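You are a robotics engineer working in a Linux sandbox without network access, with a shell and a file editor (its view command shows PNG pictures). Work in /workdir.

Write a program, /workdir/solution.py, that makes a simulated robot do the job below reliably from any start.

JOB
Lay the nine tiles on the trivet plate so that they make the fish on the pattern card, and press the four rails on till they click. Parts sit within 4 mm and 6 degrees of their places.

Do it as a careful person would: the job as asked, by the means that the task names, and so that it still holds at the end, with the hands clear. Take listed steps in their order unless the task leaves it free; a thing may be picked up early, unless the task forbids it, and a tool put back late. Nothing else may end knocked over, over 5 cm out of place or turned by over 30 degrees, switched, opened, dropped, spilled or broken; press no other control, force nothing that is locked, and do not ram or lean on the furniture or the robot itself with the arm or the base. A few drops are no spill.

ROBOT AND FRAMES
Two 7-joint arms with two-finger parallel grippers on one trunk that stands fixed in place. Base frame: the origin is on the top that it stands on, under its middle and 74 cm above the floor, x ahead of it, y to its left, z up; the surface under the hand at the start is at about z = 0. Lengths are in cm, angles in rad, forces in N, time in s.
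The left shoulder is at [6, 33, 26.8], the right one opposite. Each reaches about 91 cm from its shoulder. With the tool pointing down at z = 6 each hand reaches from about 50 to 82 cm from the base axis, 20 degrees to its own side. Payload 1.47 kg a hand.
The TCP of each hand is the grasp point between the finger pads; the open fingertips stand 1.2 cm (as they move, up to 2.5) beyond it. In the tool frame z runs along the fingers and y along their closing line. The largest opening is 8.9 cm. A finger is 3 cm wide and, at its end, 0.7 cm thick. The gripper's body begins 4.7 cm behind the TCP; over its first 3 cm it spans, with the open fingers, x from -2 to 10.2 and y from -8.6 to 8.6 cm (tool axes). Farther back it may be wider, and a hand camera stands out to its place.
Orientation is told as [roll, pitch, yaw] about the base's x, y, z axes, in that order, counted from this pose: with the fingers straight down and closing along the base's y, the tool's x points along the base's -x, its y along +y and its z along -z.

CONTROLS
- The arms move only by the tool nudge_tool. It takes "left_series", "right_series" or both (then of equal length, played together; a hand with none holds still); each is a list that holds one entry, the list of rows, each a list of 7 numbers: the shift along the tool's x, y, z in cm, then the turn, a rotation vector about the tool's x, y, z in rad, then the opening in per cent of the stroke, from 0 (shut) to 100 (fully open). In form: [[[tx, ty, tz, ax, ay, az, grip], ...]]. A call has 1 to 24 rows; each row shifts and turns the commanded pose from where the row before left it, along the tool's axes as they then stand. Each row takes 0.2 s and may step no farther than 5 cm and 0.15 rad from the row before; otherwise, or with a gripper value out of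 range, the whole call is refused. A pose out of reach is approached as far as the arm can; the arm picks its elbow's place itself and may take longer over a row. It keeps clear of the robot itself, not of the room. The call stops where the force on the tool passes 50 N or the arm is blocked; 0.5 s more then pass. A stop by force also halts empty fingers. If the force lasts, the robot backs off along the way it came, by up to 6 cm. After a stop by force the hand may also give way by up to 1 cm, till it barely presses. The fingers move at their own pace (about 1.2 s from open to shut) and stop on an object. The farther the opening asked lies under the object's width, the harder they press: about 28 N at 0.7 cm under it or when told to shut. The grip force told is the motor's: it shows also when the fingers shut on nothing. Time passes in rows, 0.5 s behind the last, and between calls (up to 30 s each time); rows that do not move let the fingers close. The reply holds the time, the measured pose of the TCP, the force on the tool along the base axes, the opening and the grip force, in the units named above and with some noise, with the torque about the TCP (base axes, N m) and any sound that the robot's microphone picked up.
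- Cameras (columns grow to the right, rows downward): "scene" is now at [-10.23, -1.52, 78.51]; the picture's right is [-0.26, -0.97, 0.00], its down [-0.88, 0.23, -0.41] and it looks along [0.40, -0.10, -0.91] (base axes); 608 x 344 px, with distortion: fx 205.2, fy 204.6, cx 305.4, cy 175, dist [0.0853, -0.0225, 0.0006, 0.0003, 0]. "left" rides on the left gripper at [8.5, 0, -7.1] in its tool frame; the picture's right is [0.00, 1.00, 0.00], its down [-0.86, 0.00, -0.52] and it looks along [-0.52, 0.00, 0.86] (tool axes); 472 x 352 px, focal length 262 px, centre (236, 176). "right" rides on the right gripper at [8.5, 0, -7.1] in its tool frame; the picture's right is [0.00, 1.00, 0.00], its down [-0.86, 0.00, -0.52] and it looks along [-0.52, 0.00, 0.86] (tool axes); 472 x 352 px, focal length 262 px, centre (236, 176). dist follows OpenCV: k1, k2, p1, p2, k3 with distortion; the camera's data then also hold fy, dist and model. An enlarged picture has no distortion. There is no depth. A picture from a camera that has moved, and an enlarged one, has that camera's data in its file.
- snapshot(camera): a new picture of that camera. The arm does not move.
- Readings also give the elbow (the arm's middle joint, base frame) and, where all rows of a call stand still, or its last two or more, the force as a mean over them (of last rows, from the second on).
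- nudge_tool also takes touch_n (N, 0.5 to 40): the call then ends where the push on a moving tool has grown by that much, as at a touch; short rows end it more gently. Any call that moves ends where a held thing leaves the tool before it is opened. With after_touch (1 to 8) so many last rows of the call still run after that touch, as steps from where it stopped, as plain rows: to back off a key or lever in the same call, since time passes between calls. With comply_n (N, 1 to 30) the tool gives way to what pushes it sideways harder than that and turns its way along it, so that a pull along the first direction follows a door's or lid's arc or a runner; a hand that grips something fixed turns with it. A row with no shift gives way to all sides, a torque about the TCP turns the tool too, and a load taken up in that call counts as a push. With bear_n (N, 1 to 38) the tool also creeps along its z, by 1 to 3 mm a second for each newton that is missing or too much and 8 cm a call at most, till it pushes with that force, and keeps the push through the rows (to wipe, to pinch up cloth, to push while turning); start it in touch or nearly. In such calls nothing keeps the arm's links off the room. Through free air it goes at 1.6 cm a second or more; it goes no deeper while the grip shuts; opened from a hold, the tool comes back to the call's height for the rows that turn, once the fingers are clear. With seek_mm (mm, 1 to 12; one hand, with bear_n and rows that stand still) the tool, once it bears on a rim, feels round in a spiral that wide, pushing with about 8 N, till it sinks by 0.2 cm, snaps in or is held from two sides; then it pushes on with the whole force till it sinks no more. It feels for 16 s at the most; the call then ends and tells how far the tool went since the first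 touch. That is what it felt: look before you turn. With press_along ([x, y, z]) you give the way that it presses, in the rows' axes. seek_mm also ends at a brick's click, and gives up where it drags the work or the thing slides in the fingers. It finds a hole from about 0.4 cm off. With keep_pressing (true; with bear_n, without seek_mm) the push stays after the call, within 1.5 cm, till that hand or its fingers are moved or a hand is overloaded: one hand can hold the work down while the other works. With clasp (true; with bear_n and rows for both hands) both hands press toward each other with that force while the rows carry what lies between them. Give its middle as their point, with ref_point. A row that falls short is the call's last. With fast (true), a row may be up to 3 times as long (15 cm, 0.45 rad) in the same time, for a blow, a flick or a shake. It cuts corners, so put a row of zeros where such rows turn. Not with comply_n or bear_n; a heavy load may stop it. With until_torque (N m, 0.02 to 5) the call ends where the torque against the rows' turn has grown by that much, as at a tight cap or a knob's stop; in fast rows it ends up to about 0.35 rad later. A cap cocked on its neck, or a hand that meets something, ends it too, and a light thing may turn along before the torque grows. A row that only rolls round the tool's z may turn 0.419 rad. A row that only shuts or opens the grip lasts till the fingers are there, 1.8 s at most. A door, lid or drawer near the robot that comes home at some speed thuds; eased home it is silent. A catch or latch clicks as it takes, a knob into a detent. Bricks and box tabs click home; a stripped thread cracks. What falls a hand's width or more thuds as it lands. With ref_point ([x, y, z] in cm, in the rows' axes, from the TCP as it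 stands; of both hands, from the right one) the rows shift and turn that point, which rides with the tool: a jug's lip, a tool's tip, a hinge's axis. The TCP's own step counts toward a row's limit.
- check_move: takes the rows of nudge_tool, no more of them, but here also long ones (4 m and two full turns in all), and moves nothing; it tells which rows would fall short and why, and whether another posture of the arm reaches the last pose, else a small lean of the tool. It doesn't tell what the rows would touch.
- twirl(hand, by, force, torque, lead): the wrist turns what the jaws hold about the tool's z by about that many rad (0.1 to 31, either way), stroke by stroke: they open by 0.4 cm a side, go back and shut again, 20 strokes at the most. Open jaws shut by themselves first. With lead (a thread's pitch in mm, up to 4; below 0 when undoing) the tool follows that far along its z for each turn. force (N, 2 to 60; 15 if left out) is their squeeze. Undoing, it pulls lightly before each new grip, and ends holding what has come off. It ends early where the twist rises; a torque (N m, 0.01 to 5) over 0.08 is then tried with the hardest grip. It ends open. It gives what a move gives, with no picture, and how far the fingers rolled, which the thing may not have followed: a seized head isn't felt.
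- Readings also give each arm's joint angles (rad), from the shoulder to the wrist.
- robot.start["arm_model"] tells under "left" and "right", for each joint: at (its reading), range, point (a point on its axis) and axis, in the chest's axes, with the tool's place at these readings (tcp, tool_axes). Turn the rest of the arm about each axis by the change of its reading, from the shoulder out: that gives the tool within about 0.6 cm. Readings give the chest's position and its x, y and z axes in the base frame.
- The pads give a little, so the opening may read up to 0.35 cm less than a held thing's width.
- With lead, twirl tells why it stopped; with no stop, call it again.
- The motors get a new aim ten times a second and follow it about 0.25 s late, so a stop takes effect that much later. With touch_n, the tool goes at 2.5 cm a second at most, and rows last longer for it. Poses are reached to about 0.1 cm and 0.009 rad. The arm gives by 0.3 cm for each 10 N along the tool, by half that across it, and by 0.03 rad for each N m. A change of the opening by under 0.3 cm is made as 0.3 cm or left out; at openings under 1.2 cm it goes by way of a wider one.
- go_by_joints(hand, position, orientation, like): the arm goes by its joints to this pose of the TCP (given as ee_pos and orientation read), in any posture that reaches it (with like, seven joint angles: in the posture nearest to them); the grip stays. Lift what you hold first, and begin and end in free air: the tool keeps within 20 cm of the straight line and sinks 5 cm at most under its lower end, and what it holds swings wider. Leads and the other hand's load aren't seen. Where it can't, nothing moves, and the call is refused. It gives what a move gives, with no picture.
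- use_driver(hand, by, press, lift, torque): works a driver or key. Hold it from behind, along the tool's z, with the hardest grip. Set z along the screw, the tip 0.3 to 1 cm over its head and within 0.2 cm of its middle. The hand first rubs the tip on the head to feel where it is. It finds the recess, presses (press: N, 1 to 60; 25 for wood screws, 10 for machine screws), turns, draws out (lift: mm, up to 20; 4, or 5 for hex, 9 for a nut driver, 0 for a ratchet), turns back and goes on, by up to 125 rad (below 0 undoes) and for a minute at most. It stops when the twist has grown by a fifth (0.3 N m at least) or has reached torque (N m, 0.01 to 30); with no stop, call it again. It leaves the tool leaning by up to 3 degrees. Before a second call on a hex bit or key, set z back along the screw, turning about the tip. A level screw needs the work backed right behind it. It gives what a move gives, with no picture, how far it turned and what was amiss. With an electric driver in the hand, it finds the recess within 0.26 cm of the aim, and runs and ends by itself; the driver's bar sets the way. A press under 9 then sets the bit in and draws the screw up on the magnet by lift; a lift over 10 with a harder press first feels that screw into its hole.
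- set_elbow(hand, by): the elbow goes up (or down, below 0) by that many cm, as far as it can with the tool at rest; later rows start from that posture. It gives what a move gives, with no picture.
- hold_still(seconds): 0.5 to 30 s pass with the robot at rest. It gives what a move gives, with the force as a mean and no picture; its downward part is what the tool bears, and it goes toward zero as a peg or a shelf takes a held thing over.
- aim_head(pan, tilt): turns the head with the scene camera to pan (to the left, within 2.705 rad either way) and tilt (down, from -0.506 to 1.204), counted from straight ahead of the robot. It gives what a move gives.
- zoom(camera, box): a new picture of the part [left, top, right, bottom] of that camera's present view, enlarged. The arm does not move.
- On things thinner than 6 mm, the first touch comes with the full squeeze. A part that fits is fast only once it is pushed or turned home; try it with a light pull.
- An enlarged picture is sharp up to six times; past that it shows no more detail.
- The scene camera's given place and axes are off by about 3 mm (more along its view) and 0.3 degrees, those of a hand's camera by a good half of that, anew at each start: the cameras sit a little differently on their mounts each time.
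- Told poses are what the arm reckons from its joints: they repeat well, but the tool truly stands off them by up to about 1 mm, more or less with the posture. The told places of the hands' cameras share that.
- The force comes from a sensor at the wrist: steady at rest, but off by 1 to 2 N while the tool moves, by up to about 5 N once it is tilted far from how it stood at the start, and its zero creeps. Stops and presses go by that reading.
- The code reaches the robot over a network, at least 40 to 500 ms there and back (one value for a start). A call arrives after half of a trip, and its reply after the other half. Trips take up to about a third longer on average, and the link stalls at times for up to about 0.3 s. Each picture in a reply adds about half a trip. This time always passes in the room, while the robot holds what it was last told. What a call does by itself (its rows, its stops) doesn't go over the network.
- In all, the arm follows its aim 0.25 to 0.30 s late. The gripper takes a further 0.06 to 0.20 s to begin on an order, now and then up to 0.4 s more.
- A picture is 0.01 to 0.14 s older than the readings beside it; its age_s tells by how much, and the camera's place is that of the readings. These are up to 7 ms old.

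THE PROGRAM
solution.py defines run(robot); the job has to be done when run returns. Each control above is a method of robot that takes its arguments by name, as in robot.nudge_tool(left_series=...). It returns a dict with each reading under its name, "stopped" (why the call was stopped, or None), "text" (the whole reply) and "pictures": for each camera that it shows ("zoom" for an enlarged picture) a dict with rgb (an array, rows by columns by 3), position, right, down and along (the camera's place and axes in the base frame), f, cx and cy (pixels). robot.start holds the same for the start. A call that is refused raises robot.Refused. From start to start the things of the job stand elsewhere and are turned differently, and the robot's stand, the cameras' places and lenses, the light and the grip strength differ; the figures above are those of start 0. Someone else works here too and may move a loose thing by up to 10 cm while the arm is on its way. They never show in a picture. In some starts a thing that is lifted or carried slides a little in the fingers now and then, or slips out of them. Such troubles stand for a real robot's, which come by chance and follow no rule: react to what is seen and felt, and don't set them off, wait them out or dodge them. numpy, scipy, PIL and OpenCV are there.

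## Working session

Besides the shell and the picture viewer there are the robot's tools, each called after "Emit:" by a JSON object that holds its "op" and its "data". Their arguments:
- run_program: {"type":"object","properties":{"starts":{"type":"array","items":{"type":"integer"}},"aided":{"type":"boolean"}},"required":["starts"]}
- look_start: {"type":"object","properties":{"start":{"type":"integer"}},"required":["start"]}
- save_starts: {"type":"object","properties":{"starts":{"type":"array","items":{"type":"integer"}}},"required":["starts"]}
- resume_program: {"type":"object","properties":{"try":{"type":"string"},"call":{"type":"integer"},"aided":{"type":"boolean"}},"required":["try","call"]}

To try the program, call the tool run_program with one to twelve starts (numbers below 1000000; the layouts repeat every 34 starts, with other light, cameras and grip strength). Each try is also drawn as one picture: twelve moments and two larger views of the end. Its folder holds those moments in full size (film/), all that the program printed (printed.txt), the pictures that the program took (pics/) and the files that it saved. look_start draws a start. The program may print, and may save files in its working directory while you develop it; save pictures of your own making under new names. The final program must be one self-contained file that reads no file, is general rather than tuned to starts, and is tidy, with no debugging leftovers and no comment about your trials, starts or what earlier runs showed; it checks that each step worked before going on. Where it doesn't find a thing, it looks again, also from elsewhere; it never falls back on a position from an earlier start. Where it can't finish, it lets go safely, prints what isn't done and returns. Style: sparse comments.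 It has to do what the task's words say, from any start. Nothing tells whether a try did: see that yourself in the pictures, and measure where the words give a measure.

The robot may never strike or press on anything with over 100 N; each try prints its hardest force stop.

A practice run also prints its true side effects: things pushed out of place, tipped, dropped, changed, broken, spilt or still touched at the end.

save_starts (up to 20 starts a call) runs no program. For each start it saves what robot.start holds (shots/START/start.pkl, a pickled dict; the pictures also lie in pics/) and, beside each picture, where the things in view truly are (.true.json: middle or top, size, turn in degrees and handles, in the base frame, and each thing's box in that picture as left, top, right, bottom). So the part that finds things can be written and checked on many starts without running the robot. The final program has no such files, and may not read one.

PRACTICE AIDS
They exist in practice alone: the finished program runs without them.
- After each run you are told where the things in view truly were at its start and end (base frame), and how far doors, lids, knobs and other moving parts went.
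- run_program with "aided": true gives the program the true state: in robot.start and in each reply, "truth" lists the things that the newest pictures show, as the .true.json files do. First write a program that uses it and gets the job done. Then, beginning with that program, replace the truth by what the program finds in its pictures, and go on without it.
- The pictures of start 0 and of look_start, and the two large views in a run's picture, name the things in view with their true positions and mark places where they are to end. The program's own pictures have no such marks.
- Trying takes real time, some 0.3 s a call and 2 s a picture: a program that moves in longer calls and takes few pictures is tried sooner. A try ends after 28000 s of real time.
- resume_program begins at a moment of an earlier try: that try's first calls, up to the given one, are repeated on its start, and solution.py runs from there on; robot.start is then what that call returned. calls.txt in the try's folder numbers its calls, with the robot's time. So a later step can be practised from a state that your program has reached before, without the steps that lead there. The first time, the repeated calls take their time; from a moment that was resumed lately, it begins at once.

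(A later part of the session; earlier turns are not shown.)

```bash
cd /workdir && cat src/20_vision.py
```

```text
class View:
    """A picture with its camera; `mount` corrects a hand camera's place, in the tool's axes."""

    def __init__(self, picture, tool=None, opening=None, mount=None):
        self.rgb = np.asarray(picture["rgb"], np.float32)
        self.told = (np.array(picture["position"], float),
                     Rotation.from_matrix([picture["right"], picture["down"], picture["along"]]).as_matrix())
        self.position, self.axes = self.told
        self.f = picture["f"]
        self.centre = np.array([picture["cx"], picture["cy"]]) - 0.5
        self.tool = tool
        soft = cv2.GaussianBlur(self.rgb, (0, 0), 0.6) + 4
        self.blue = np.log(soft[..., 2] / soft[..., 0])
        self.red = soft[..., 0]
        self.light = soft.mean(2)
        self.cool = 1.55 * soft[..., 2] - soft[..., 0]
        self.open = np.ones(self.red.shape, np.float32)
        self.open[:2] = self.open[-2:] = self.open[:, :2] = self.open[:, -2:] = 0
        if tool is not None:
            self.remount(mount)
            self.hide_fingers(opening)

    def remount(self, mount):
        R = self.tool[1]
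        self.position = self.told[0] + R @ mount[:3]
        self.axes = self.told[1] @ Rotation.from_rotvec(-R @ mount[3:]).as_matrix()

    def hide(self, corners):
        outline = cv2.convexHull(np.clip(self.project(corners), -5000, 5000).astype(np.int32))
        cv2.fillConvexPoly(self.open, outline, 0)

    def hide_fingers(self, opening):
        p, R = self.tool
        tip, inner = tip_length(opening), opening / 2 - 0.15
        for s in (-1, 1):
            for x, y, z in (((-1.7, 1.7), (inner, inner + 1.0), (tip + 0.15, tip - 1.2)),
                            ((-1.7, 1.7), (inner, inner + 1.6), (tip - 0.9, tip - 4.0)),
                            ((-1.8, 1.8), (inner - 0.2, inner + 2.6), (tip - 3.3, -4.7))):
                self.hide(p + np.array(list(itertools.product(x, s * np.array(y), z))) @ R.T)

    def project(self, points):
        local = (points - self.position) @ self.axes.T
        return self.f * local[..., :2] / np.maximum(local[..., 2:], 1e-2) + self.centre

    def on_level(self, pixels, z):
        flat = (np.asarray(pixels, float) - self.centre) / self.f
        rays = np.concatenate([flat, np.ones_like(flat[..., :1])], -1) @ self.axes
        return self.position + rays * ((z - self.position[2]) / np.minimum(rays[..., 2], -1e-3))[..., None]

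    def sample(self, image, points):
        return pick_pixels(image, self.project(points))

    def sees(self, points):
        return self.sample(self.open, points) > 0.99

    def pixel_size(self, point):
        ray = point - self.position
        return abs(ray @ self.axes[2]) / self.f

    def plan_view(self, z, scale, centre, half):
        """Pixels that show a square of the level z from above, and the places they stand for."""
        steps = np.arange(-int(half * scale), int(half * scale) + 1) / scale
        places = np.stack(np.meshgrid(centre[0] + steps, centre[1] + steps), -1)
        return np.clip(self.project(at_height(places, z)), -99, 9999).astype(np.float32), places

    def footprint(self):
        """Middle and half size of a square of the table that holds what the picture shows."""
        h, w = self.red.shape
        corners = np.clip(self.on_level([(0, 0), (w, 0), (0, h), (w, h)], 0)[:, :2], TABLE_LOW, TABLE_HIGH)
        return (corners.min(0) + corners.max(0)) / 2, np.ptp(corners, axis=0).max() / 2


def at_height(places, z):
    places = np.asarray(places, float)
    return np.concatenate([places, np.broadcast_to(z, places.shape[:-1])[..., None]], -1)


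def placed(pose, points):
    """Points of a thing (x, y and height) in the base frame, for its planar pose."""
    return points @ turn3(pose[2]).T + [pose[0], pose[1], 0]


def flat_pose(centre, axes):
    return np.r_[centre[:2], np.arctan2(axes[1, 0], axes[0, 0])]


def displaced(centre, axes, free, x):
    """A frame moved along and turned about its own axes; `free` tells which of those six x holds."""
    full = np.zeros(6)
    full[free] = x
    return centre + axes @ full[:3], axes @ Rotation.from_rotvec(full[3:] / 2.5).as_matrix()


def pick_pixels(image, pixels):
    return ndimage.map_coordinates(image, [pixels[..., 1], pixels[..., 0]], order=1)


def remap(image, pixels):
    return cv2.remap(image, pixels, None, cv2.INTER_LINEAR)


def find_edges(view, image, points, normals, reach, least):
    """Where the image rises most steeply along each normal: pixels, their directions and which were found."""
    pixels = view.project(points)
    ways = view.project(points + 0.01 * normals) - pixels
    along = view.project(points + 0.01 * np.cross(normals, UP)) - pixels
    across = along[:, ::-1] * [1, -1] / (np.linalg.norm(along, axis=1, keepdims=True) + 1e-9)
    across *= np.sign((across * ways).sum(1, keepdims=True))
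    span = np.maximum(reach * np.abs((across * ways).sum(1)) / 0.01, 2.0)
    half = int(min(np.percentile(span, 90), 40) * 2) + 3
    steps = np.arange(-half, half + 1) / 2
    line = pixels[:, None] + steps[:, None] * across[:, None]
    side = across[:, None, ::-1] * [1, -1]
    profile = sum(pick_pixels(image, line + k * side) for k in (-1, 0, 1)) / 3
    slope = ndimage.gaussian_filter1d(profile, 1.6, axis=1, order=1, mode="nearest") * 2
    usable = ndimage.minimum_filter1d(pick_pixels(view.open, line), 9, axis=1) > 0.99
    peaks = (slope[:, 1:-1] >= slope[:, :-2]) & (slope[:, 1:-1] > slope[:, 2:])
    peaks &= usable[:, 1:-1] & (np.abs(steps[1:-1]) <= span[:, None])
    k = (slope[:, 1:-1] * peaks).argmax(1) + 1
    rows = np.arange(len(k))
    a, b, c = slope[rows, k - 1], slope[rows, k], slope[rows, k + 1]
    offset = steps[k] + 0.25 * (a - c) / np.minimum(a - 2 * b + c, -1e-9)
    return pixels + offset[:, None] * across, across, peaks[rows, k - 1] & (b > least)


def edge_misfit(view, points, found):
    pixels, across, good = found
    return ((view.project(points[good]) - pixels[good]) * across[good]).sum(1)


def box_outline(view, pose, half, heights, spacing):
    """Points and normals of an upright box's outline against what lies round it, in the box's own frame."""
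    eye = relative(pose, np.r_[view.position[:2], 0])
    points, normals = [], []
    for axis, sign in itertools.product((0, 1), (-1, 1)):
        run = half[1 - axis] - 0.3
        side = np.zeros((max(int(2 * run / spacing), 5), 3))
        side[:, axis], side[:, 1 - axis] = sign * half[axis], np.linspace(-run, run, len(side))
        side[:, 2] = heights[0] if sign * eye[axis] > half[axis] else heights[1]
        points.append(side)
        normals.append(np.tile(sign * np.eye(3)[axis], (len(side), 1)))
    return np.vstack(points), np.vstack(normals)


def card_point(card, x, up):
    """A point of the card's face, from its picture's middle, in the sizes of the real trivet."""
    slope = CARD_PICTURE[1] + CARD_SCALE * np.asarray(up, float)
    local = np.stack(np.broadcast_arrays(CARD_PICTURE[0] + CARD_SCALE * np.asarray(x, float),
                                         CARD_FOOT + slope * np.sin(CARD_LEAN), slope * np.cos(CARD_LEAN)), -1)
    return placed(card, local)


def find_card(view):
    """The card's pose and the corners of its blue picture in the view, or None."""
    level = max(0.35, 0.5 * np.percentile(view.blue, 99.5))
    gap = 2 * int(view.f / 250) + 3
    mask = cv2.morphologyEx((view.blue > level).astype(np.uint8), cv2.MORPH_CLOSE, np.ones((gap, gap), np.uint8))
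    model = card_point(np.zeros(3), *(1.5 * PITCH * SQUARE).T)
    best = None
    for contour in cv2.findContours(mask, cv2.RETR_EXTERNAL, cv2.CHAIN_APPROX_SIMPLE)[0]:
        hull = cv2.convexHull(contour)
        if cv2.contourArea(hull) < (10 * view.f / 100) ** 2 or len(hull) < 4:
            continue
        quad = cv2.approxPolyN(hull.astype(np.float32), 4).reshape(4, 2)
        for order, k in itertools.product((1, -1), range(4)):
            corners = np.roll(quad[::order], k, 0)
            seen = view.on_level(corners, model[:, 2])[:, :2]
            a, b = (model[:, :2] - model[:, :2].mean(0)) @ [1, 1j], (seen - seen.mean(0)) @ [1, 1j]
            yaw = np.angle(b @ a.conj())
            if np.abs(a * np.exp(1j * yaw) - b).max() > 5:
                continue
            fit = least_squares(lambda x: (view.project(placed(x, model)) - corners).ravel(),
                                np.r_[seen.mean(0) - turn2(yaw) @ model[:, :2].mean(0), yaw])
            error = np.abs(fit.fun).max() * view.pixel_size(np.r_[seen.mean(0), 12])
            if error < 2.5 and (best is None or error < best[0]):
                best = error, fit.x, corners
    return best and best[1:]


def read_pattern(view, corners):
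    """The card's picture seen square on: 0 for the glaze, 1 for the scratched lines. None if it isn't whole."""
    def mapped(H, places):
        return cv2.perspectiveTransform(places.reshape(1, -1, 2), H).reshape(places.shape)

    H = cv2.getPerspectiveTransform(np.float32(1.5 * PITCH * SQUARE), np.float32(corners))
    run = np.linspace(-6.5, 6.5, 40)
    for reach in (0.4, 0.25, 0.25):
        steps = np.linspace(-reach, reach, 41)
        lines = []
        for k in range(4):
            side = np.stack(np.broadcast_arrays(run[:, None], -BORDER + steps), -1) @ turn2(k * np.pi / 2).T
            profile = pick_pixels(view.red, mapped(H, side))
            weight = np.maximum(profile - (profile.min(1) + profile.max(1))[:, None] / 2, 0) + 1e-6
            ridge = (side * weight[..., None]).sum(1) / weight.sum(1)[:, None]
            dx, dy, x, y = cv2.fitLine(np.float32(ridge), cv2.DIST_L1, 0, 1e-3, 1e-3).ravel()
            if np.percentile(np.abs((ridge - [x, y]) @ [-dy, dx]), 85) > 0.08 and reach < 0.3:
                return None
            lines.append(np.cross([x, y, 1], [x + dx, y + dy, 1]))
        meets = np.array([np.cross(lines[k - 1], lines[k]) for k in range(4)], float)
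        H = cv2.getPerspectiveTransform(np.float32(BORDER * SQUARE), np.float32(mapped(H, meets[:, :2] / meets[:, 2:])))
    steps = np.arange(-PATTERN_HALF, PATTERN_HALF + 1) / PATTERN_SCALE
    pixels = mapped(H, np.stack(np.meshgrid(steps, steps), -1)).astype(np.float32)
    red = cv2.remap(view.rgb[..., 0], pixels, None, cv2.INTER_CUBIC)
    low, high = np.percentile(red, [25, 90])
    return np.clip((red - low) / (high - low), -0.1, 1.2)


class TileFinder:
    """Finds and tells the tiles by the nine fields of the card's picture."""
    SCALE, ANGLES = 5, np.radians(np.arange(0, 360, 10))

    def __init__(self, pattern):
        steps = np.arange(-2.36 * PATTERN_SCALE, 2.36 * PATTERN_SCALE + 1) / PATTERN_SCALE
        self.inner = np.stack(np.meshgrid(steps, steps), -1)
        self.faces = [pick_pixels(pattern, (self.inner + PITCH * cell) * PATTERN_SCALE + PATTERN_HALF) for cell in CELLS]
        self.radius = int(3.4 * self.SCALE)
        steps = np.arange(-self.radius, self.radius + 1) / self.SCALE
        window = np.stack(np.meshgrid(steps, steps), -1).reshape(-1, 2)
        local = np.array([window @ turn2(a) for a in self.ANGLES])
        self.masks = (np.abs(local).max(-1) < 2.3).astype(np.float32)
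        shapes = np.array([pick_pixels(self.blurred(k, 0.17), (local + 2.36) * PATTERN_SCALE) for k in range(9)])
        shapes = (shapes - ((shapes * self.masks).sum(-1) / self.masks.sum(-1))[..., None]) * self.masks
        self.shapes = (shapes / np.linalg.norm(shapes, axis=-1, keepdims=True)).astype(np.float32)

    def blurred(self, tile, sigma):
        return ndimage.gaussian_filter(self.faces[tile], sigma * PATTERN_SCALE, mode="nearest")

    def guesses(self, view, place, z, reach, tiles):
        """The best coarse pose near a place for each of the tiles, best first."""
        pixels, places = view.plan_view(z, self.SCALE, place, reach + self.radius / self.SCALE)
        blur = np.sqrt(max((0.17 / view.pixel_size(np.r_[place, z])) ** 2 - 1, 0.1))
        tone = remap(cv2.GaussianBlur(100 * np.exp(-np.maximum(view.blue, -0.3)), (0, 0), blur), pixels)
        size = 2 * self.radius + 1
        patches = np.lib.stride_tricks.sliding_window_view(tone, (size, size)).reshape(-1, size * size)
        spread = patches ** 2 @ self.masks.T - (patches @ self.masks.T) ** 2 / self.masks.sum(1)
        spread = np.sqrt(np.maximum(spread, 0) + 25 * self.masks.sum(1))
        middles = places[self.radius:-self.radius, self.radius:-self.radius].reshape(-1, 2)
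        found = []
        for tile in tiles:
            scores = patches @ self.shapes[tile].T / spread
            for _ in range(1 if len(tiles) > 1 else 4):
                i, a = np.unravel_index(scores.argmax(), scores.shape)
                found.append((scores[i, a], tile, np.r_[middles[i], wrap(self.ANGLES[a])]))
                scores[np.linalg.norm(middles - middles[i], axis=1) < 1.5] = 0
        return sorted(found, key=lambda g: -g[0])

    def fit(self, view, tile, centre, axes, free, blurs=(0.2, 0.0)):
        """Fits a tile's face, moving the `free` ones of x, y, z and the turns about them. Gives centre, axes, match."""
        pixel = view.pixel_size(centre)
        flat = FACE_SCALE * self.inner[::2, ::2].reshape(-1, 2)
        match = 0.0
        for blur in blurs:
            sigma = max(blur, 0.06, pixel)
            face = self.blurred(tile, np.sqrt(sigma ** 2 - 0.05 ** 2))[::2, ::2].ravel()
            image = cv2.GaussianBlur(view.red, (0, 0), np.sqrt(max((sigma / pixel) ** 2 - 1, 0.05)))
            keep = view.sees(centre + flat @ axes[:, :2].T) & (np.abs(flat).max(1) < 2.5 - min(2 * sigma, 0.3))
            if keep.mean() < 0.4:
                return centre, axes, 0.0
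            shading = np.c_[np.ones(len(flat)), flat, flat ** 2, flat.prod(1)]
            basis = np.linalg.qr(np.c_[shading, face[:, None] * shading[:, :3]][keep])[0]

            def seen(x):
                c, R = displaced(centre, axes, free, x)
                return view.sample(image, c + flat[keep] @ R[:, :2].T)

            def unshaded(values):
                return values - basis[:, :6] @ (basis[:, :6].T @ values)

            def misfit(x):
                detail = unshaded(seen(x))
                return (detail - basis @ (basis.T @ detail)) / (detail.std() + 0.01)

            x = descend(misfit, np.zeros(len(free)), 0.01, 0.3)
            a, b = unshaded(np.log(seen(x) + 20)), unshaded(np.log(face[keep] + 0.45))
            match = a @ b / (np.sqrt((a @ a) * (b @ b)) + 1e-6) if a.std() > 0.02 else 0.0
            centre, axes = displaced(centre, axes, free, x)
        return centre, axes, match

    def near(self, view, place, reach):
        """The tile that lies near a place, as (tile, centre, axes, match), or None."""
        fits = [(tile, *self.fit(view, tile, np.r_[pose[:2], THICKNESS], turn3(pose[2]), LEVEL))
                for score, tile, pose in self.guesses(view, place, THICKNESS, reach, range(9))[:3] if score > 0.5]
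        if fits and max(f[3] for f in fits) < 0.93:
            raised = [(tile, *self.fit(view, tile, centre, axes, ANYHOW, (0.3, 0.15, 0.0)))
                      for tile, centre, axes, match in fits if match > 0.3]
            fits += [f for f in raised if 0.9 < f[1][2] < 4.5 and f[2][2, 2] > 0.8 and f[3] > 0.9]
        return max((f for f in fits if f[3] > 0.88), key=lambda f: f[3], default=None)

    def search(self, view, tile, place, reach):
        """One tile, also where it leans or lies on others, as (centre, axes), or None."""
        fits = [self.fit(view, tile, np.r_[pose[:2], LAID_TOP], turn3(pose[2]), ANYHOW, (0.3, 0.15, 0.0))
                for score, _, pose in self.guesses(view, place, LAID_TOP, reach, [tile]) if score > 0.35]
        fits = [f for f in fits if 0.4 < f[0][2] < 5 and f[1][2, 2] > 0.7 and f[2] > 0.89]
        return max(fits, key=lambda f: f[2])[:2] if fits else None

    def all(self, view):
        pixels, places = view.plan_view(THICKNESS, 4, *view.footprint())
        mask = ((remap(view.blue, pixels) > 0.3) & (remap(view.open, pixels) > 0.99)).astype(np.uint8)
        labels, _ = ndimage.label(cv2.morphologyEx(mask, cv2.MORPH_CLOSE, np.ones((5, 5), np.uint8)))
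        found = []
        for k, box in enumerate(ndimage.find_objects(labels), 1):
            spots = places[box][labels[box] == k]
            if len(spots) < 5 or np.ptp(spots, axis=0).max() > 15:
                continue
            for _ in range(3):
                for _, centre, axes, _ in found:
                    middle = view.on_level(view.project(centre), THICKNESS)[:2]
                    spots = spots[np.abs((spots - middle) @ axes[:2, :2]).max(1) > 3.2]
                if len(spots) < 5:
                    break
                hit = self.near(view, spots.mean(0), 3.4)
                if hit is None or any(hit[0] == f[0] for f in found):
                    break
                found.append(hit)
        return found


def descend(misfit, x, probe, stride, rounds=12):
    """Gauss-Newton with a bounded step."""
    for _ in range(rounds):
        r = misfit(x)
        J = np.array([(misfit(x + d) - misfit(x - d)) / (2 * probe) for d in probe * np.eye(len(x))]).T
        step = np.linalg.lstsq(J.T @ J + 1e-6 * np.eye(len(x)), -J.T @ r, rcond=None)[0]
        x = x + step * min(1, stride / (np.abs(step).max() + 1e-12))
        if np.abs(step).max() < 0.001:
            break
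    return x


def hole_rims(kind):
    """Points round a rail's two holes, in its own frame with the top at zero, and their normals."""
    normals = at_height(unit(np.linspace(0, 2 * np.pi, 16, endpoint=False)).T, 0)
    points = [HOLE_RADIUS * normals + [s * RAIL_HOLES[kind], 0, 0] for s in (-1, 1)]
    return np.vstack(points), np.vstack([normals, normals])


def fit_rail(view, kind, centre, axes, free, reach=0.5):
    """Fits a rail's top by its outline and holes, as TileFinder.fit does a tile's. Gives centre, axes, match."""
    rims, rim_normals = hole_rims(kind)
    for span in (reach, 0.2, 0.12):
        outline, normals = box_outline(view, flat_pose(centre, axes), (RAIL_HALF[kind], RAIL_WIDTH / 2), (-THICKNESS, 0), 0.5)
        sides = find_edges(view, view.cool, centre + outline @ axes.T, normals @ axes.T, span, 2.5)
        holes = find_edges(view, view.red, centre + rims @ axes.T, rim_normals @ axes.T, min(span, 0.3), 4)
        if holes[2].sum() < 8:
            return centre, axes, 0.0

        def misfit(x):
            c, R = displaced(centre, axes, free, x)
            return np.r_[0.3 * edge_misfit(view, c + outline @ R.T, sides), edge_misfit(view, c + rims @ R.T, holes), x]

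        x = least_squares(misfit, np.zeros(len(free)), loss="cauchy", f_scale=0.5).x
        centre, axes = displaced(centre, axes, free, x)
    close = np.abs(edge_misfit(view, centre + rims @ axes.T, holes)) < max(0.8, 0.06 / view.pixel_size(centre))
    return centre, axes, close.sum() / len(rims)


def find_rails(view, top=THICKNESS):
    """Rails at about a height, as (kind, centre, axes), told by their two holes in a strip of darker wood."""
    scale = 7
    pixels, places = view.plan_view(top, scale, *view.footprint())
    blur = max(0.08 / view.pixel_size(np.r_[view.footprint()[0], top]), 0.3)
    light = np.log(remap(cv2.GaussianBlur(view.light, (0, 0), blur), pixels) + 1)
    xx, xy, yy = (ndimage.gaussian_filter(light, 0.25 * scale, order=o) for o in ((0, 2), (1, 1), (2, 0)))
    pits = (0.25 * scale) ** 2 * (xx + yy - np.hypot(xx - yy, 2 * xy)) / 2
    brown = cv2.blur(remap(view.blue, pixels), (9, 9)) < -0.5
    peaks = (pits > 0.08) & (pits == ndimage.maximum_filter(pits, 9)) & brown & (remap(view.open, pixels) > 0.99)
    spots = places[peaks][np.argsort(-pits[peaks])][:40]
    found, used = [], set()
    for j, i in ((j, i) for j in range(len(spots)) for i in range(j)):
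        along = spots[j] - spots[i]
        kind = int(np.linalg.norm(along) / 2 > np.mean(RAIL_HOLES))
        if abs(np.linalg.norm(along) / 2 - RAIL_HOLES[kind]) > 0.3 or used & {i, j}:
            continue
        pose = np.r_[spots[i] + along / 2, np.arctan2(along[1], along[0])]
        run = np.linspace(-1, 1, 25) * (RAIL_HALF[kind] - 0.5)
        strips = placed(pose, np.stack(np.broadcast_arrays(run, np.array([[0.55], [-0.55], [2.1], [-2.1]]), top), -1))
        seen, blue = view.sees(strips), view.sample(view.blue, strips)
        if seen.all(0).sum() < 10:
            continue
        blue = blue[:, seen.all(0)]
        wood = np.median(blue[:2])
        if np.percentile(np.abs(blue[:2] - wood), 85) < 0.17 and np.percentile(blue[2:].max(0), 20) > wood + 0.25:
            centre, axes, match = fit_rail(view, kind, np.r_[pose[:2], top], turn3(pose[2]), LEVEL)
            if match > 0.4:
                found.append((kind, centre, axes))
                used |= {i, j}
    return found


def fit_rail_on_edge(view, kind, centre, axes, free):
    """As fit_rail, for a rail that stands on a narrow side and so shows no holes from above."""
    for span in (0.7, 0.3, 0.2):
        outline, normals = box_outline(view, flat_pose(centre, axes), (RAIL_HALF[kind], THICKNESS / 2), (-RAIL_WIDTH, 0), 0.5)
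        sides = find_edges(view, view.cool, centre + outline @ axes.T, normals @ axes.T, span, 2.0)

        def misfit(x):
            c, R = displaced(centre, axes, free, x)
            return np.r_[edge_misfit(view, c + outline @ R.T, sides), x]

        x = least_squares(misfit, np.zeros(len(free)), loss="cauchy", f_scale=1.0).x
        centre, axes = displaced(centre, axes, free, x)
    close = normals[sides[2]][np.abs(edge_misfit(view, centre + outline @ axes.T, sides)) < 1.5]
    ends = (close[:, 0] > 0).any() + (close[:, 0] < 0).any()
    return centre, axes, min((close[:, 1] > 0).sum(), (close[:, 1] < 0).sum()) / (normals[:, 1] > 0).sum() * (ends > 0)


def find_rails_on_edge(view, kind):
    """Rails of a kind that stand on a narrow side, as (centre, axes)."""
    scale = 5
    pixels, places = view.plan_view(1.5, scale, *view.footprint())
    blue, seen = remap(view.blue, pixels), remap(view.open, pixels) > 0.99
    wood = seen & (blue < -0.2)
    if wood.sum() < 200:
        return []
    found = []
    for darker in (0.16, 0.26):
        mask = np.uint8(seen & (blue < np.median(blue[wood]) - darker))
        labels, _ = ndimage.label(cv2.morphologyEx(mask, cv2.MORPH_OPEN, np.ones((3, 3), np.uint8)))
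        for k, box in enumerate(ndimage.find_objects(labels), 1):
            middle, size, angle = cv2.minAreaRect(np.float32(places[box][labels[box] == k]))
            if abs(max(size) - 2 * RAIL_HALF[kind] - 0.8) > 2 or min(size) > 4:
                continue
            pixel, axes = view.project(np.r_[middle, 1.5]), turn3(np.radians(angle) + np.pi / 2 * (size[1] > size[0]))
            fits = [fit_rail_on_edge(view, kind, view.on_level(pixel, under + 1.5) + 0.6 * UP, axes, RAISED)
                    for under in (0, LAID_TOP)]
            centre, axes, match = max(fits, key=lambda f: f[2])
            if match > 0.75 and 1.6 < centre[2] < 4.7 and all(np.linalg.norm(centre - f[0]) > 1 for f in found):
                found.append((centre, axes))
    return found


def plate_edges(view, pose, reach):
    points, normals = box_outline(view, pose, (PLATE_HALF, PLATE_HALF), (0, PLATE_TOP), 0.3)
    keep = (np.abs(points[:, 0]) > 2.9) | (points[:, 1] < 0)
    points, normals = points[keep], normals[keep]
    world, ways = placed(pose, points), normals @ turn3(pose[2]).T
    found = find_edges(view, np.sqrt(view.red), world, ways, reach, 0.4)
    inside, outside = (pick_pixels(view.blue, found[0] + k * found[1]) for k in (-4, 4))
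    steep = ((world - view.position) * ways).sum(1) < 1.7 * view.position[2]
    return points, normals, (*found[:2], found[2] & steep & (outside < inside - 0.12) & (inside > -0.35))


def fit_plate(view, pose, reach=0.6):
    """Fits the plate's outline. Gives the pose and how many points bear it out along its x and y."""
    start = pose
    for span in (reach, min(reach, 0.4), 0.15):
        points, normals, found = plate_edges(view, pose, span)
        if found[2].sum() < 12:
            return start, np.zeros(2)
        weight = np.where(points[found[2], 2] > 0, 1, 0.5)

        def misfit(x):
            return np.r_[weight * edge_misfit(view, placed(x, points), found), 0.3 * (x - start) * [1, 1, 10]]

        pose = least_squares(misfit, pose, loss="cauchy", f_scale=0.7 + 3 * span, x_scale=[1, 1, 0.1]).x
    close = np.abs(edge_misfit(view, placed(pose, points), found)) < 1.0
    return pose, np.abs(normals[found[2]][close, :2]).sum(0)


def register(view, pose, marks, pixels, edge_weight):
    """The plate's pose by its edges and by marks on it; corrects the camera's height and tilt to suit."""
    centre, axes = np.r_[pose[:2], LAID_TOP], turn3(pose[2])
    points, _, found = plate_edges(view, pose, 0.25)
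    weight = edge_weight * np.where(points[found[2], 2] > 0, 1, 0.4)

    def misfit(x):
        c, R = displaced(centre, axes, ANYHOW, x)
        errors = np.r_[edge_misfit(view, c + (points - LAID_TOP * UP) @ R.T, found),
                       (view.project(c + (marks - LAID_TOP * UP) @ R.T) - pixels).ravel()]
        softened = np.sign(errors) * np.sqrt(np.log1p((errors / 0.8) ** 2))
        return np.r_[softened * np.r_[weight, np.ones(pixels.size)], x / [1, 1, 0.12, 0.012, 0.012, 0.1]]

    c, R = displaced(centre, axes, ANYHOW, least_squares(misfit, np.zeros(6), x_scale=0.01).x)
    pose = flat_pose(c, R)
    back = turn3(pose[2]) @ R.T
    view.position, view.axes = np.r_[c[:2], LAID_TOP] + back @ (view.position - c), view.axes @ back.T
    return pose


def fit_mount(views, poses):
    """How a hand's camera sits on its mount, from its views of the plate. Gives that and the plate's pose."""
    spread = np.r_[0.2, 0.2, 0.25, [0.004] * 3]
    edges = [plate_edges(view, pose, 0.3) for view, pose in zip(views, poses)]

    def misfit(x):
        errors = [x[:6] / spread, x[9:] / 0.04]
        for view, (points, _, found), slack in zip(views, edges, x[9:].reshape(-1, 3)):
            view.remount(x[:6])
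            pixels = edge_misfit(view, placed(x[6:9], points) + slack, found)
            errors.append(0.5 * np.tanh(pixels) * np.where(points[found[2], 2] > 0, 1, 0.4))
        return np.concatenate(errors)

    x = least_squares(misfit, np.r_[np.zeros(6), poses[-1], np.zeros(3 * len(views))], x_scale="jac").x
    return x[:6], x[6:9]


def find_plate(view):
    """The plate as (pose, whether its tab was made out), or None."""
    scale = 2
    pixels, places = view.plan_view(PLATE_TOP, scale, *view.footprint())
    seen = remap(view.open, pixels) > 0.99
    blue, light = remap(view.blue, pixels), remap(view.light, pixels)
    wood = seen & (blue < -0.2) & (blue > -0.85)
    if wood.sum() < 200:
        return None
    bright, tone = np.median(light[wood]), np.median(blue[wood])
    wood = seen & (np.abs(blue - tone) < 0.15) & (light > 0.55 * bright)
    dark = seen & (blue > tone + 0.2) & (blue < tone + 0.75) & (light < 0.62 * bright)
    cover = (dark | (seen & (blue > 0.5))).astype(np.float32) - wood
    steps = np.arange(-17 * scale, 17 * scale + 1) / scale
    window = np.stack(np.meshgrid(steps, steps), -1)
    best = (0,)
    for yaw in np.radians(np.arange(0, 90, 4)):
        extent = np.abs(window @ turn2(yaw)).max(-1)
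        inside, ring = (extent < PLATE_HALF) & (extent > 6.5), (extent > PLATE_HALF + 0.3) & (extent < PLATE_HALF + 2)
        within = cv2.filter2D(cover, -1, np.float32(inside / inside.sum()), borderType=cv2.BORDER_CONSTANT)
        around = cv2.filter2D(np.float32(wood) - dark, -1, np.float32(ring / ring.sum()), borderType=cv2.BORDER_CONSTANT)
        score = np.maximum(within, 0) * np.maximum(around, 0)
        best = max(best, (score.max(), yaw, tuple(places.reshape(-1, 2)[score.argmax()])))
    if best[0] < 0.2:
        return None
    pose, support = fit_plate(view, np.r_[best[2], best[1]], 1.2)
    if support.min() < 12:
        return None
    tab = np.array([(x, PLATE_HALF + y, PLATE_TOP) for x in (-1.5, -1.2, 1.2, 1.5) for y in (1.3, 2.0, 2.7)])
    evidence = []
    for k in range(4):
        spots = (placed(pose + [0, 0, k * np.pi / 2], tab)[:, :2] - places[0, 0]) * scale
        evidence.append(pick_pixels(np.float32(dark) - wood, spots).mean())
    order = np.argsort(evidence)[::-1]
    pose[2] = wrap(pose[2] + order[0] * np.pi / 2)
    return pose, evidence[order[1]] < -0.3 and evidence[order[0]] > evidence[order[1]] + 0.5 or (
        evidence[order[0]] > 0.7 and evidence[order[1]] < 0.2)
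```

```bash
cd /workdir && cat src/30_rig.py src/40_plan.py
```

```text
class Setback(Exception):
    """A step did not work out; the caller may try it another way."""


class Rig:
    """The robot's controls, with poses as arrays and moves checked against the room."""

    def __init__(self, robot):
        self.robot = robot
        self.room = Room(robot.start)
        self.state = dict(robot.start)
        self.reply = robot.start
        self.grip = {h: 100.0 for h in HANDS}
        self.mount = {h: np.zeros(6) for h in HANDS}
        self.head = None

    def call(self, name, **arguments):
        try:
            self.reply = getattr(self.robot, name)(**arguments)
        except self.robot.Refused as refusal:
            raise Setback(f"{name} refused: {refusal}") from None
        self.state.update(self.reply)
        for h in HANDS:
            self.room.joints[h] = np.array(self.state[h + "_joint angles"])
        return self.reply

    def pose(self, hand):
        R = Rotation.from_euler("xyz", self.state[hand + "_orientation"]).as_matrix() @ DOWN
        return np.array(self.state[hand + "_ee_pos"]), R

    def opening(self, hand):
        return self.state[hand + "_opening"]

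    def rows(self, hand, poses, step, turn=0.14):
        p, R = self.pose(hand)
        rows = []
        for goal, axes in poses:
            twist = Rotation.from_matrix(R.T @ axes).as_rotvec()
            n = int(np.ceil(max(np.linalg.norm(goal - p) / step, np.linalg.norm(twist) / turn, 1e-6)))
            for _ in range(n):
                rows.append([*map(float, R.T @ (goal - p) / n), *map(float, twist / n), self.grip[hand]])
                R = R @ Rotation.from_rotvec(twist / n).as_matrix()
            p = goal
        return rows

    def nudge(self, hand, rows, **options):
        """Plays the rows; returns why they were stopped, if they were."""
        for i in range(0, len(rows), 24):
            if self.call("nudge_tool", **{hand + "_series": [rows[i:i + 24]]}, **options)["stopped"]:
                return self.reply["stopped"]
        return None

    def glide(self, hand, poses, step=4.0, **options):
        return self.nudge(hand, self.rows(hand, poses, step), **options)

    def shift(self, hand, by, step=4.0, **options):
        p, R = self.pose(hand)
        return self.glide(hand, [(p + by, R)], step, **options)

    def set_opening(self, hand, opening):
        grip = float(np.clip(100 * opening / STROKE, 0, 100))
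        if grip != self.grip[hand] or abs(self.opening(hand) - opening) > 0.3:
            self.grip[hand] = grip
            self.nudge(hand, [[0, 0, 0, 0, 0, 0, grip]])

    def travel(self, hand, goal):
        """Goes by the joints to a posture, on a way that is clear."""
        arm = self.room.arms[hand]
        way = self.find_way(hand, self.room.joints[hand], goal)
        for a, b in zip(way, way[1:]):
            for q in self.split_leg(arm, a, b):
                p, R = (v[0] for v in arm.forward(q)[:2])
                angles = Rotation.from_matrix(R @ DOWN).as_euler("xyz")
                self.call("go_by_joints", hand=hand, position=p.tolist(), orientation=angles.tolist(), like=q.tolist())
                if self.reply["stopped"] or np.linalg.norm(self.pose(hand)[0] - p) > 1.5:
                    raise Setback(f"the {hand} arm was held up: {self.reply['stopped']}")

    def split_leg(self, arm, a, b):
        t = np.linspace(0, 1, 9)[:, None]
        p = arm.forward(a + t * (b - a))[0]
        if segment_distance(p, p[0], p[-1]).max() < 12 and p[:, 2].min() > min(p[0, 2], p[-1, 2]) - 3:
            return [b]
        return self.split_leg(arm, a, (a + b) / 2) + self.split_leg(arm, (a + b) / 2, b)

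    def find_way(self, hand, start, goal):
        arm, opening = self.room.arms[hand], self.opening(hand)
        ends = np.array([start, goal])
        p, R = arm.forward(ends)[:2]
        needs = [min(want, c.min() - 0.3) for want, c in zip((3.0, 2.0), self.room.clearance(hand, ends, opening))]
        floor = min(9.0, p[:, 2].min() - 0.7)

        def clear(a, b):
            q = np.linspace(a, b, 4 + int(np.abs(b - a).max() / 0.05))
            at, axes = arm.forward(q)[:2]
            room, body = self.room.clearance(hand, q, opening)
            return (room.min() > needs[0] and body.min() > needs[1] and at[:, 2].min() > floor
                    and axes[:, 2, 2].max() < -0.5)

        if clear(start, goal):
            return [start, goal]
        nodes = [start, goal]
        for rise in (10, 24):
            q, reached = arm.inverse(ends, p + rise * UP, R, 15)
            nodes += list(q[reached])
        random = np.random.default_rng(0)
        for attempt in range(4):
            for _ in range(8 * attempt):
                q = start + random.uniform(-0.1, 1.1, 7) * (goal - start) + random.normal(0, 0.2, 7)
                q = np.clip(q - [0, random.uniform(0, 0.8), 0, 0, 0, 0, 0], arm.low + 0.1, arm.high - 0.1)
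                at, axes = arm.forward(q)[:2]
                if at[0, 2] > 15 and axes[0, 2, 2] < -0.5:
                    nodes.append(q)
            ways, queue = {0: [start]}, [0]
            for i in queue:
                for j in range(1, len(nodes)):
                    if j not in ways and clear(nodes[i], nodes[j]):
                        ways[j] = ways[i] + [nodes[j]]
                        queue.append(j)
                        if j == 1:
                            return ways[1]
        raise Setback(f"no clear way for the {hand} arm")

    def best_posture(self, hand, poses, margin, opening, others):
        """The easiest clear posture for any of the poses, or None."""
        arm = self.room.arms[hand]
        q = np.vstack([arm.postures(p, R) for p, R in poses])
        if not len(q):
            return None
        room, body = self.room.clearance(hand, q, opening, others)
        cost = arm.strain(q) + 0.1 * np.abs(q - self.room.joints[hand]).sum(1)
        cost[(room < margin) | (body < margin)] = np.inf
        return q[cost.argmin()] if np.isfinite(cost.min()) else None

    def settle(self, hand, p, R):
        """Goes to a pose, anew where the joints came to rest too far off."""
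        for _ in range(3):
            at, axes = self.pose(hand)
            if np.linalg.norm((at - p)[:2]) + 4 * abs(Rotation.from_matrix(axes @ R.T).as_rotvec()[2]) < 0.085:
                return
            self.glide(hand, [(p, R)], 2.0)

    def bear(self, hand, force, rows=()):
        """Pushes along the fingers with a force, at rest and then through the rows."""
        return self.nudge(hand, [[0, 0, 0, 0, 0, 0, self.grip[hand]]] * 3 + list(rows), bear_n=force)

    def feel(self, hand, by):
        """Moves slowly; tells whether it met something."""
        return self.shift(hand, by, 0.13, touch_n=4) is not None

    def look(self, hand):
        picture = self.call("snapshot", camera=hand)["pictures"][hand]
        return View(picture, self.pose(hand), self.opening(hand), self.mount[hand])

    def aim(self, pan, tilt):
        self.call("aim_head", pan=float(np.clip(pan, -2.7, 2.7)), tilt=float(np.clip(tilt, 0, 1.2)))
        self.head = self.call("snapshot", camera="scene")["pictures"]["scene"]

    def zoom(self, points):
        """An enlarged picture from the head that holds the points."""
        head = self.head
        local = (points - head["position"]) @ np.array([head["right"], head["down"], head["along"]]).T
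        lens = np.array([[head["f"], 0, head["cx"]], [0, head.get("fy", head["f"]), head["cy"]], [0, 0, 1]])
        rays = at_height(np.clip(local[:, :2] / np.maximum(local[:, 2:], 1), -1.6, 1.6), 1)
        pixels = cv2.projectPoints(rays, np.zeros(3), np.zeros(3), lens, np.array(head.get("dist", [0] * 5), float))[0][:, 0]
        size = np.array(np.shape(head["rgb"])[1::-1])
        low = np.clip(pixels.min(0), 0, size - 30)
        box = np.r_[low, np.clip(pixels.max(0), low + 30, size)]
        return View(self.call("zoom", camera="scene", box=box.astype(int).tolist())["pictures"]["zoom"])


CARRY_GAP, HOVER = 3.1, 6.0
SHALLOW, DEEP = 0.7, 0.9

Grip = namedtuple("Grip", "offset axes")
Take = namedtuple("Take", "hand grip posture margin cost")
Plan = namedtuple("Plan", "cost margin hand grip hover goal spin bend")


class Part:
    """A tile (told by its cell) or a rail (0 short, 1 long), with the middle and the axes of its top face."""

    def __init__(self, centre, axes, tile=None, rail=None, on_edge=False):
        self.centre, self.axes, self.tile, self.rail, self.on_edge = centre, axes, tile, rail, on_edge
        self.turns = np.arange(4) * np.pi / 2 if rail is None else np.array([0, np.pi])
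        self.seat, self.clicked = None, False
        self.missed = []

    @property
    def name(self):
        return f"tile {self.tile + 1}" if self.rail is None else ("a short rail", "a long rail")[self.rail]

    @property
    def pose(self):
        return flat_pose(self.centre, self.axes)

    @property
    def thickness(self):
        return RAIL_WIDTH if self.on_edge else THICKNESS

    @property
    def width(self):
        return TILE_SIDE if self.rail is None else THICKNESS if self.on_edge else RAIL_WIDTH

    @property
    def half(self):
        return np.array([TILE_SIDE / 2 if self.rail is None else RAIL_HALF[self.rail], self.width / 2])

    def lay(self, pose, top):
        self.centre, self.axes = np.r_[pose[:2], top], turn3(pose[2])

    def lies_on(self, level):
        slack = 0.3 if self.rail is None else 0.45
        return abs(self.centre[2] - self.thickness - level) < slack and self.axes[2, 2] > np.cos(0.065)

    def distance(self, points):
        """Distance to the part and to all that is under it."""
        local = (points - self.centre) @ self.axes
        return box_distance(np.concatenate([np.abs(local[..., :2]) - self.half, local[..., 2:]], -1))

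    def tool(self, grip):
        return self.centre + self.axes @ grip.offset, self.axes @ grip.axes

    def rim(self):
        """Points round the part, in its own frame."""
        t = np.linspace(0, 1, 12, endpoint=False)[:, None, None]
        return at_height(((SQUARE + t * (np.roll(SQUARE, 1, 0) - SQUARE)) * self.half).reshape(-1, 2), 0)

    def grip(self, depth, turn, pitch=0.0, shift=0.0):
        R = tool_axes(turn, pitch)
        return Grip([shift, 0, 1.5 * abs(np.sin(pitch)) - depth] - tip_length(self.width) * R[:, 2], R)

    def any_grips(self):
        """Tool poses in the part's frame, also leaning and off the middle."""
        shifts = (0,) if self.rail is None else (0, -3.5, 3.5, -5.5, 5.5)
        return [self.grip(DEEP, *way) for way in itertools.product(self.turns, (0, -0.25, 0.25, -0.5, 0.5), shifts)]


def tool_for(grip, pose, top):
    """The tool's pose that holds a part level at a planar pose; takes one pose or many."""
    turn = Rotation.from_rotvec(pose[..., 2:] * UP).as_matrix()
    return at_height(pose[..., :2], top) + turn @ grip.offset, turn @ grip.axes


def fingertips(p, R, opening, tip):
    """Points on the ends of the two fingers."""
    return p + [(x, s * (opening / 2 + y), tip) for x in np.linspace(-1.5, 1.5, 7) for s in (-1, 1) for y in (0, 0.6)] @ R.T


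def carry_way(start, goal, spin, bend):
    t = np.linspace(0, 1, 20)[:, None]
    line = goal[:2] - start[:2]
    across = turn2(np.pi / 2) @ line / (np.linalg.norm(line) + 1e-6)
    turn = spin + wrap(goal[2] - start[2] - spin)
    return np.c_[start[:2] + t * line + bend * np.sin(np.pi * t) * across, start[2] + turn * np.clip(1.5 * t - 0.3, 0, 1)]


class Planner:
    """Chooses hand, grip and way for carrying a part low over the table, by playing the arm's motion through."""

    def __init__(self, room):
        self.room = room
        self.rest = {h: room.resting_posture(h) for h in HANDS}

    def margins(self, hand, q, opening):
        room, body = self.room.clearance(hand, q, opening, self.rest)
        return np.minimum(room, body - 0.5)

    def takes(self, part, grips, distance):
        """Ways to take the part where it lies; `distance` tells what is near it."""
        found = []
        for hand, grip in itertools.product(HANDS, grips):
            p, R = part.tool(grip)
            tips = fingertips(p, R, part.width + 1.1, tip_length(part.width))
            arm = self.room.arms[hand]
            q = arm.postures(p, R) if tips[:, 2].min() > 0.1 and R[2, 2] < -0.7 else []
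            if not len(q):
                continue
            margin = self.margins(hand, q, part.width + 1.1)
            misses = sum(np.linalg.norm(p - at) < 1 and abs(R[:, 1] @ axes[:, 1]) > 0.9 for at, axes in part.missed)
            extra = (12 * max(0.5 - distance(tips).min(), 0) + 3 * np.arccos(-grip.axes[2, 2]) + 0.3 * np.abs(grip.offset[0])
                     + 4 * (tips - part.centre).dot(part.axes[:, 2]).min() + 4 * DEEP + 5 * misses)
            cost = arm.strain(q) + 2 * np.maximum(3 - margin, 0)
            found += [Take(hand, grip, q[i], margin[i], extra) for i in np.argsort(cost)[:4] if margin[i] > -0.3]
        return found

    def plans(self, part, takes, goals, top, bends=(0,)):
        """Plans for bringing the part to any of the goals, best first."""
        found = []
        for hand, arm in self.room.arms.items():
            options = [(take, goal, spin, bend) for take in takes if take.hand == hand for goal in goals for bend in bends
                       for spin in wrap(goal[2] - part.pose[2]) + np.array([0, -2, 2]) * np.pi if abs(spin) < 4.8]
            if not options:
                continue
            ways = np.array([carry_way(part.pose, *option[1:]) for option in options])
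            ways = np.concatenate([ways, ways[:, -1:]], 1)
            tops = np.r_[np.full(ways.shape[1] - 1, CARRY_GAP + part.thickness), top]
            p, R = map(np.array, zip(*(tool_for(option[0].grip, way, tops) for option, way in zip(options, ways))))
            q = np.array([option[0].posture for option in options])
            at, axes = arm.forward(q)[:2]
            hover, good = arm.inverse(q, at + HOVER * UP, axes, 8)
            track = [hover]
            for k in range(ways.shape[1]):
                q, reached = arm.inverse(q, p[:, k], R[:, k], 4)
                good &= reached & (np.minimum(q - arm.low, arm.high - q).min(1) > 0.1)
                track.append(q)
            track = np.stack(track, 1)
            for i in np.flatnonzero(good):
                (_, grip, _, margin, extra), goal, spin, bend = options[i]
                load = np.array([placed(pose, part.rim()) for pose in ways[i, 1:]]) + (CARRY_GAP + 0.6) * UP
                margin = min(margin, self.margins(hand, track[i], part.width + 1.1).min(),
                             self.room.fixed_distance(load).min() + 1.0)
                cost = (extra + arm.strain(track[i]).max() + 2 * max(3.5 - margin, 0)
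                        + 0.1 * np.abs(np.diff(track[i], axis=0)).sum() + 0.03 * abs(bend))
                found.append(Plan(cost, margin, hand, grip, hover[i], goal, spin, bend))
        return sorted(found, key=lambda plan: plan.cost)

    def routes(self, part, takes, goals, top):
        """As plans, on curved ways too where the straight ones are tight."""
        found = self.plans(part, takes, goals, top)
        if not found or found[0].margin < min(2.5, max(take.margin for take in takes) - 0.3):
            found += self.plans(part, takes, goals, top, (-16, -8, 8, 16))
        return sorted((plan for plan in found if plan.margin > -0.3), key=lambda plan: plan.cost)
```

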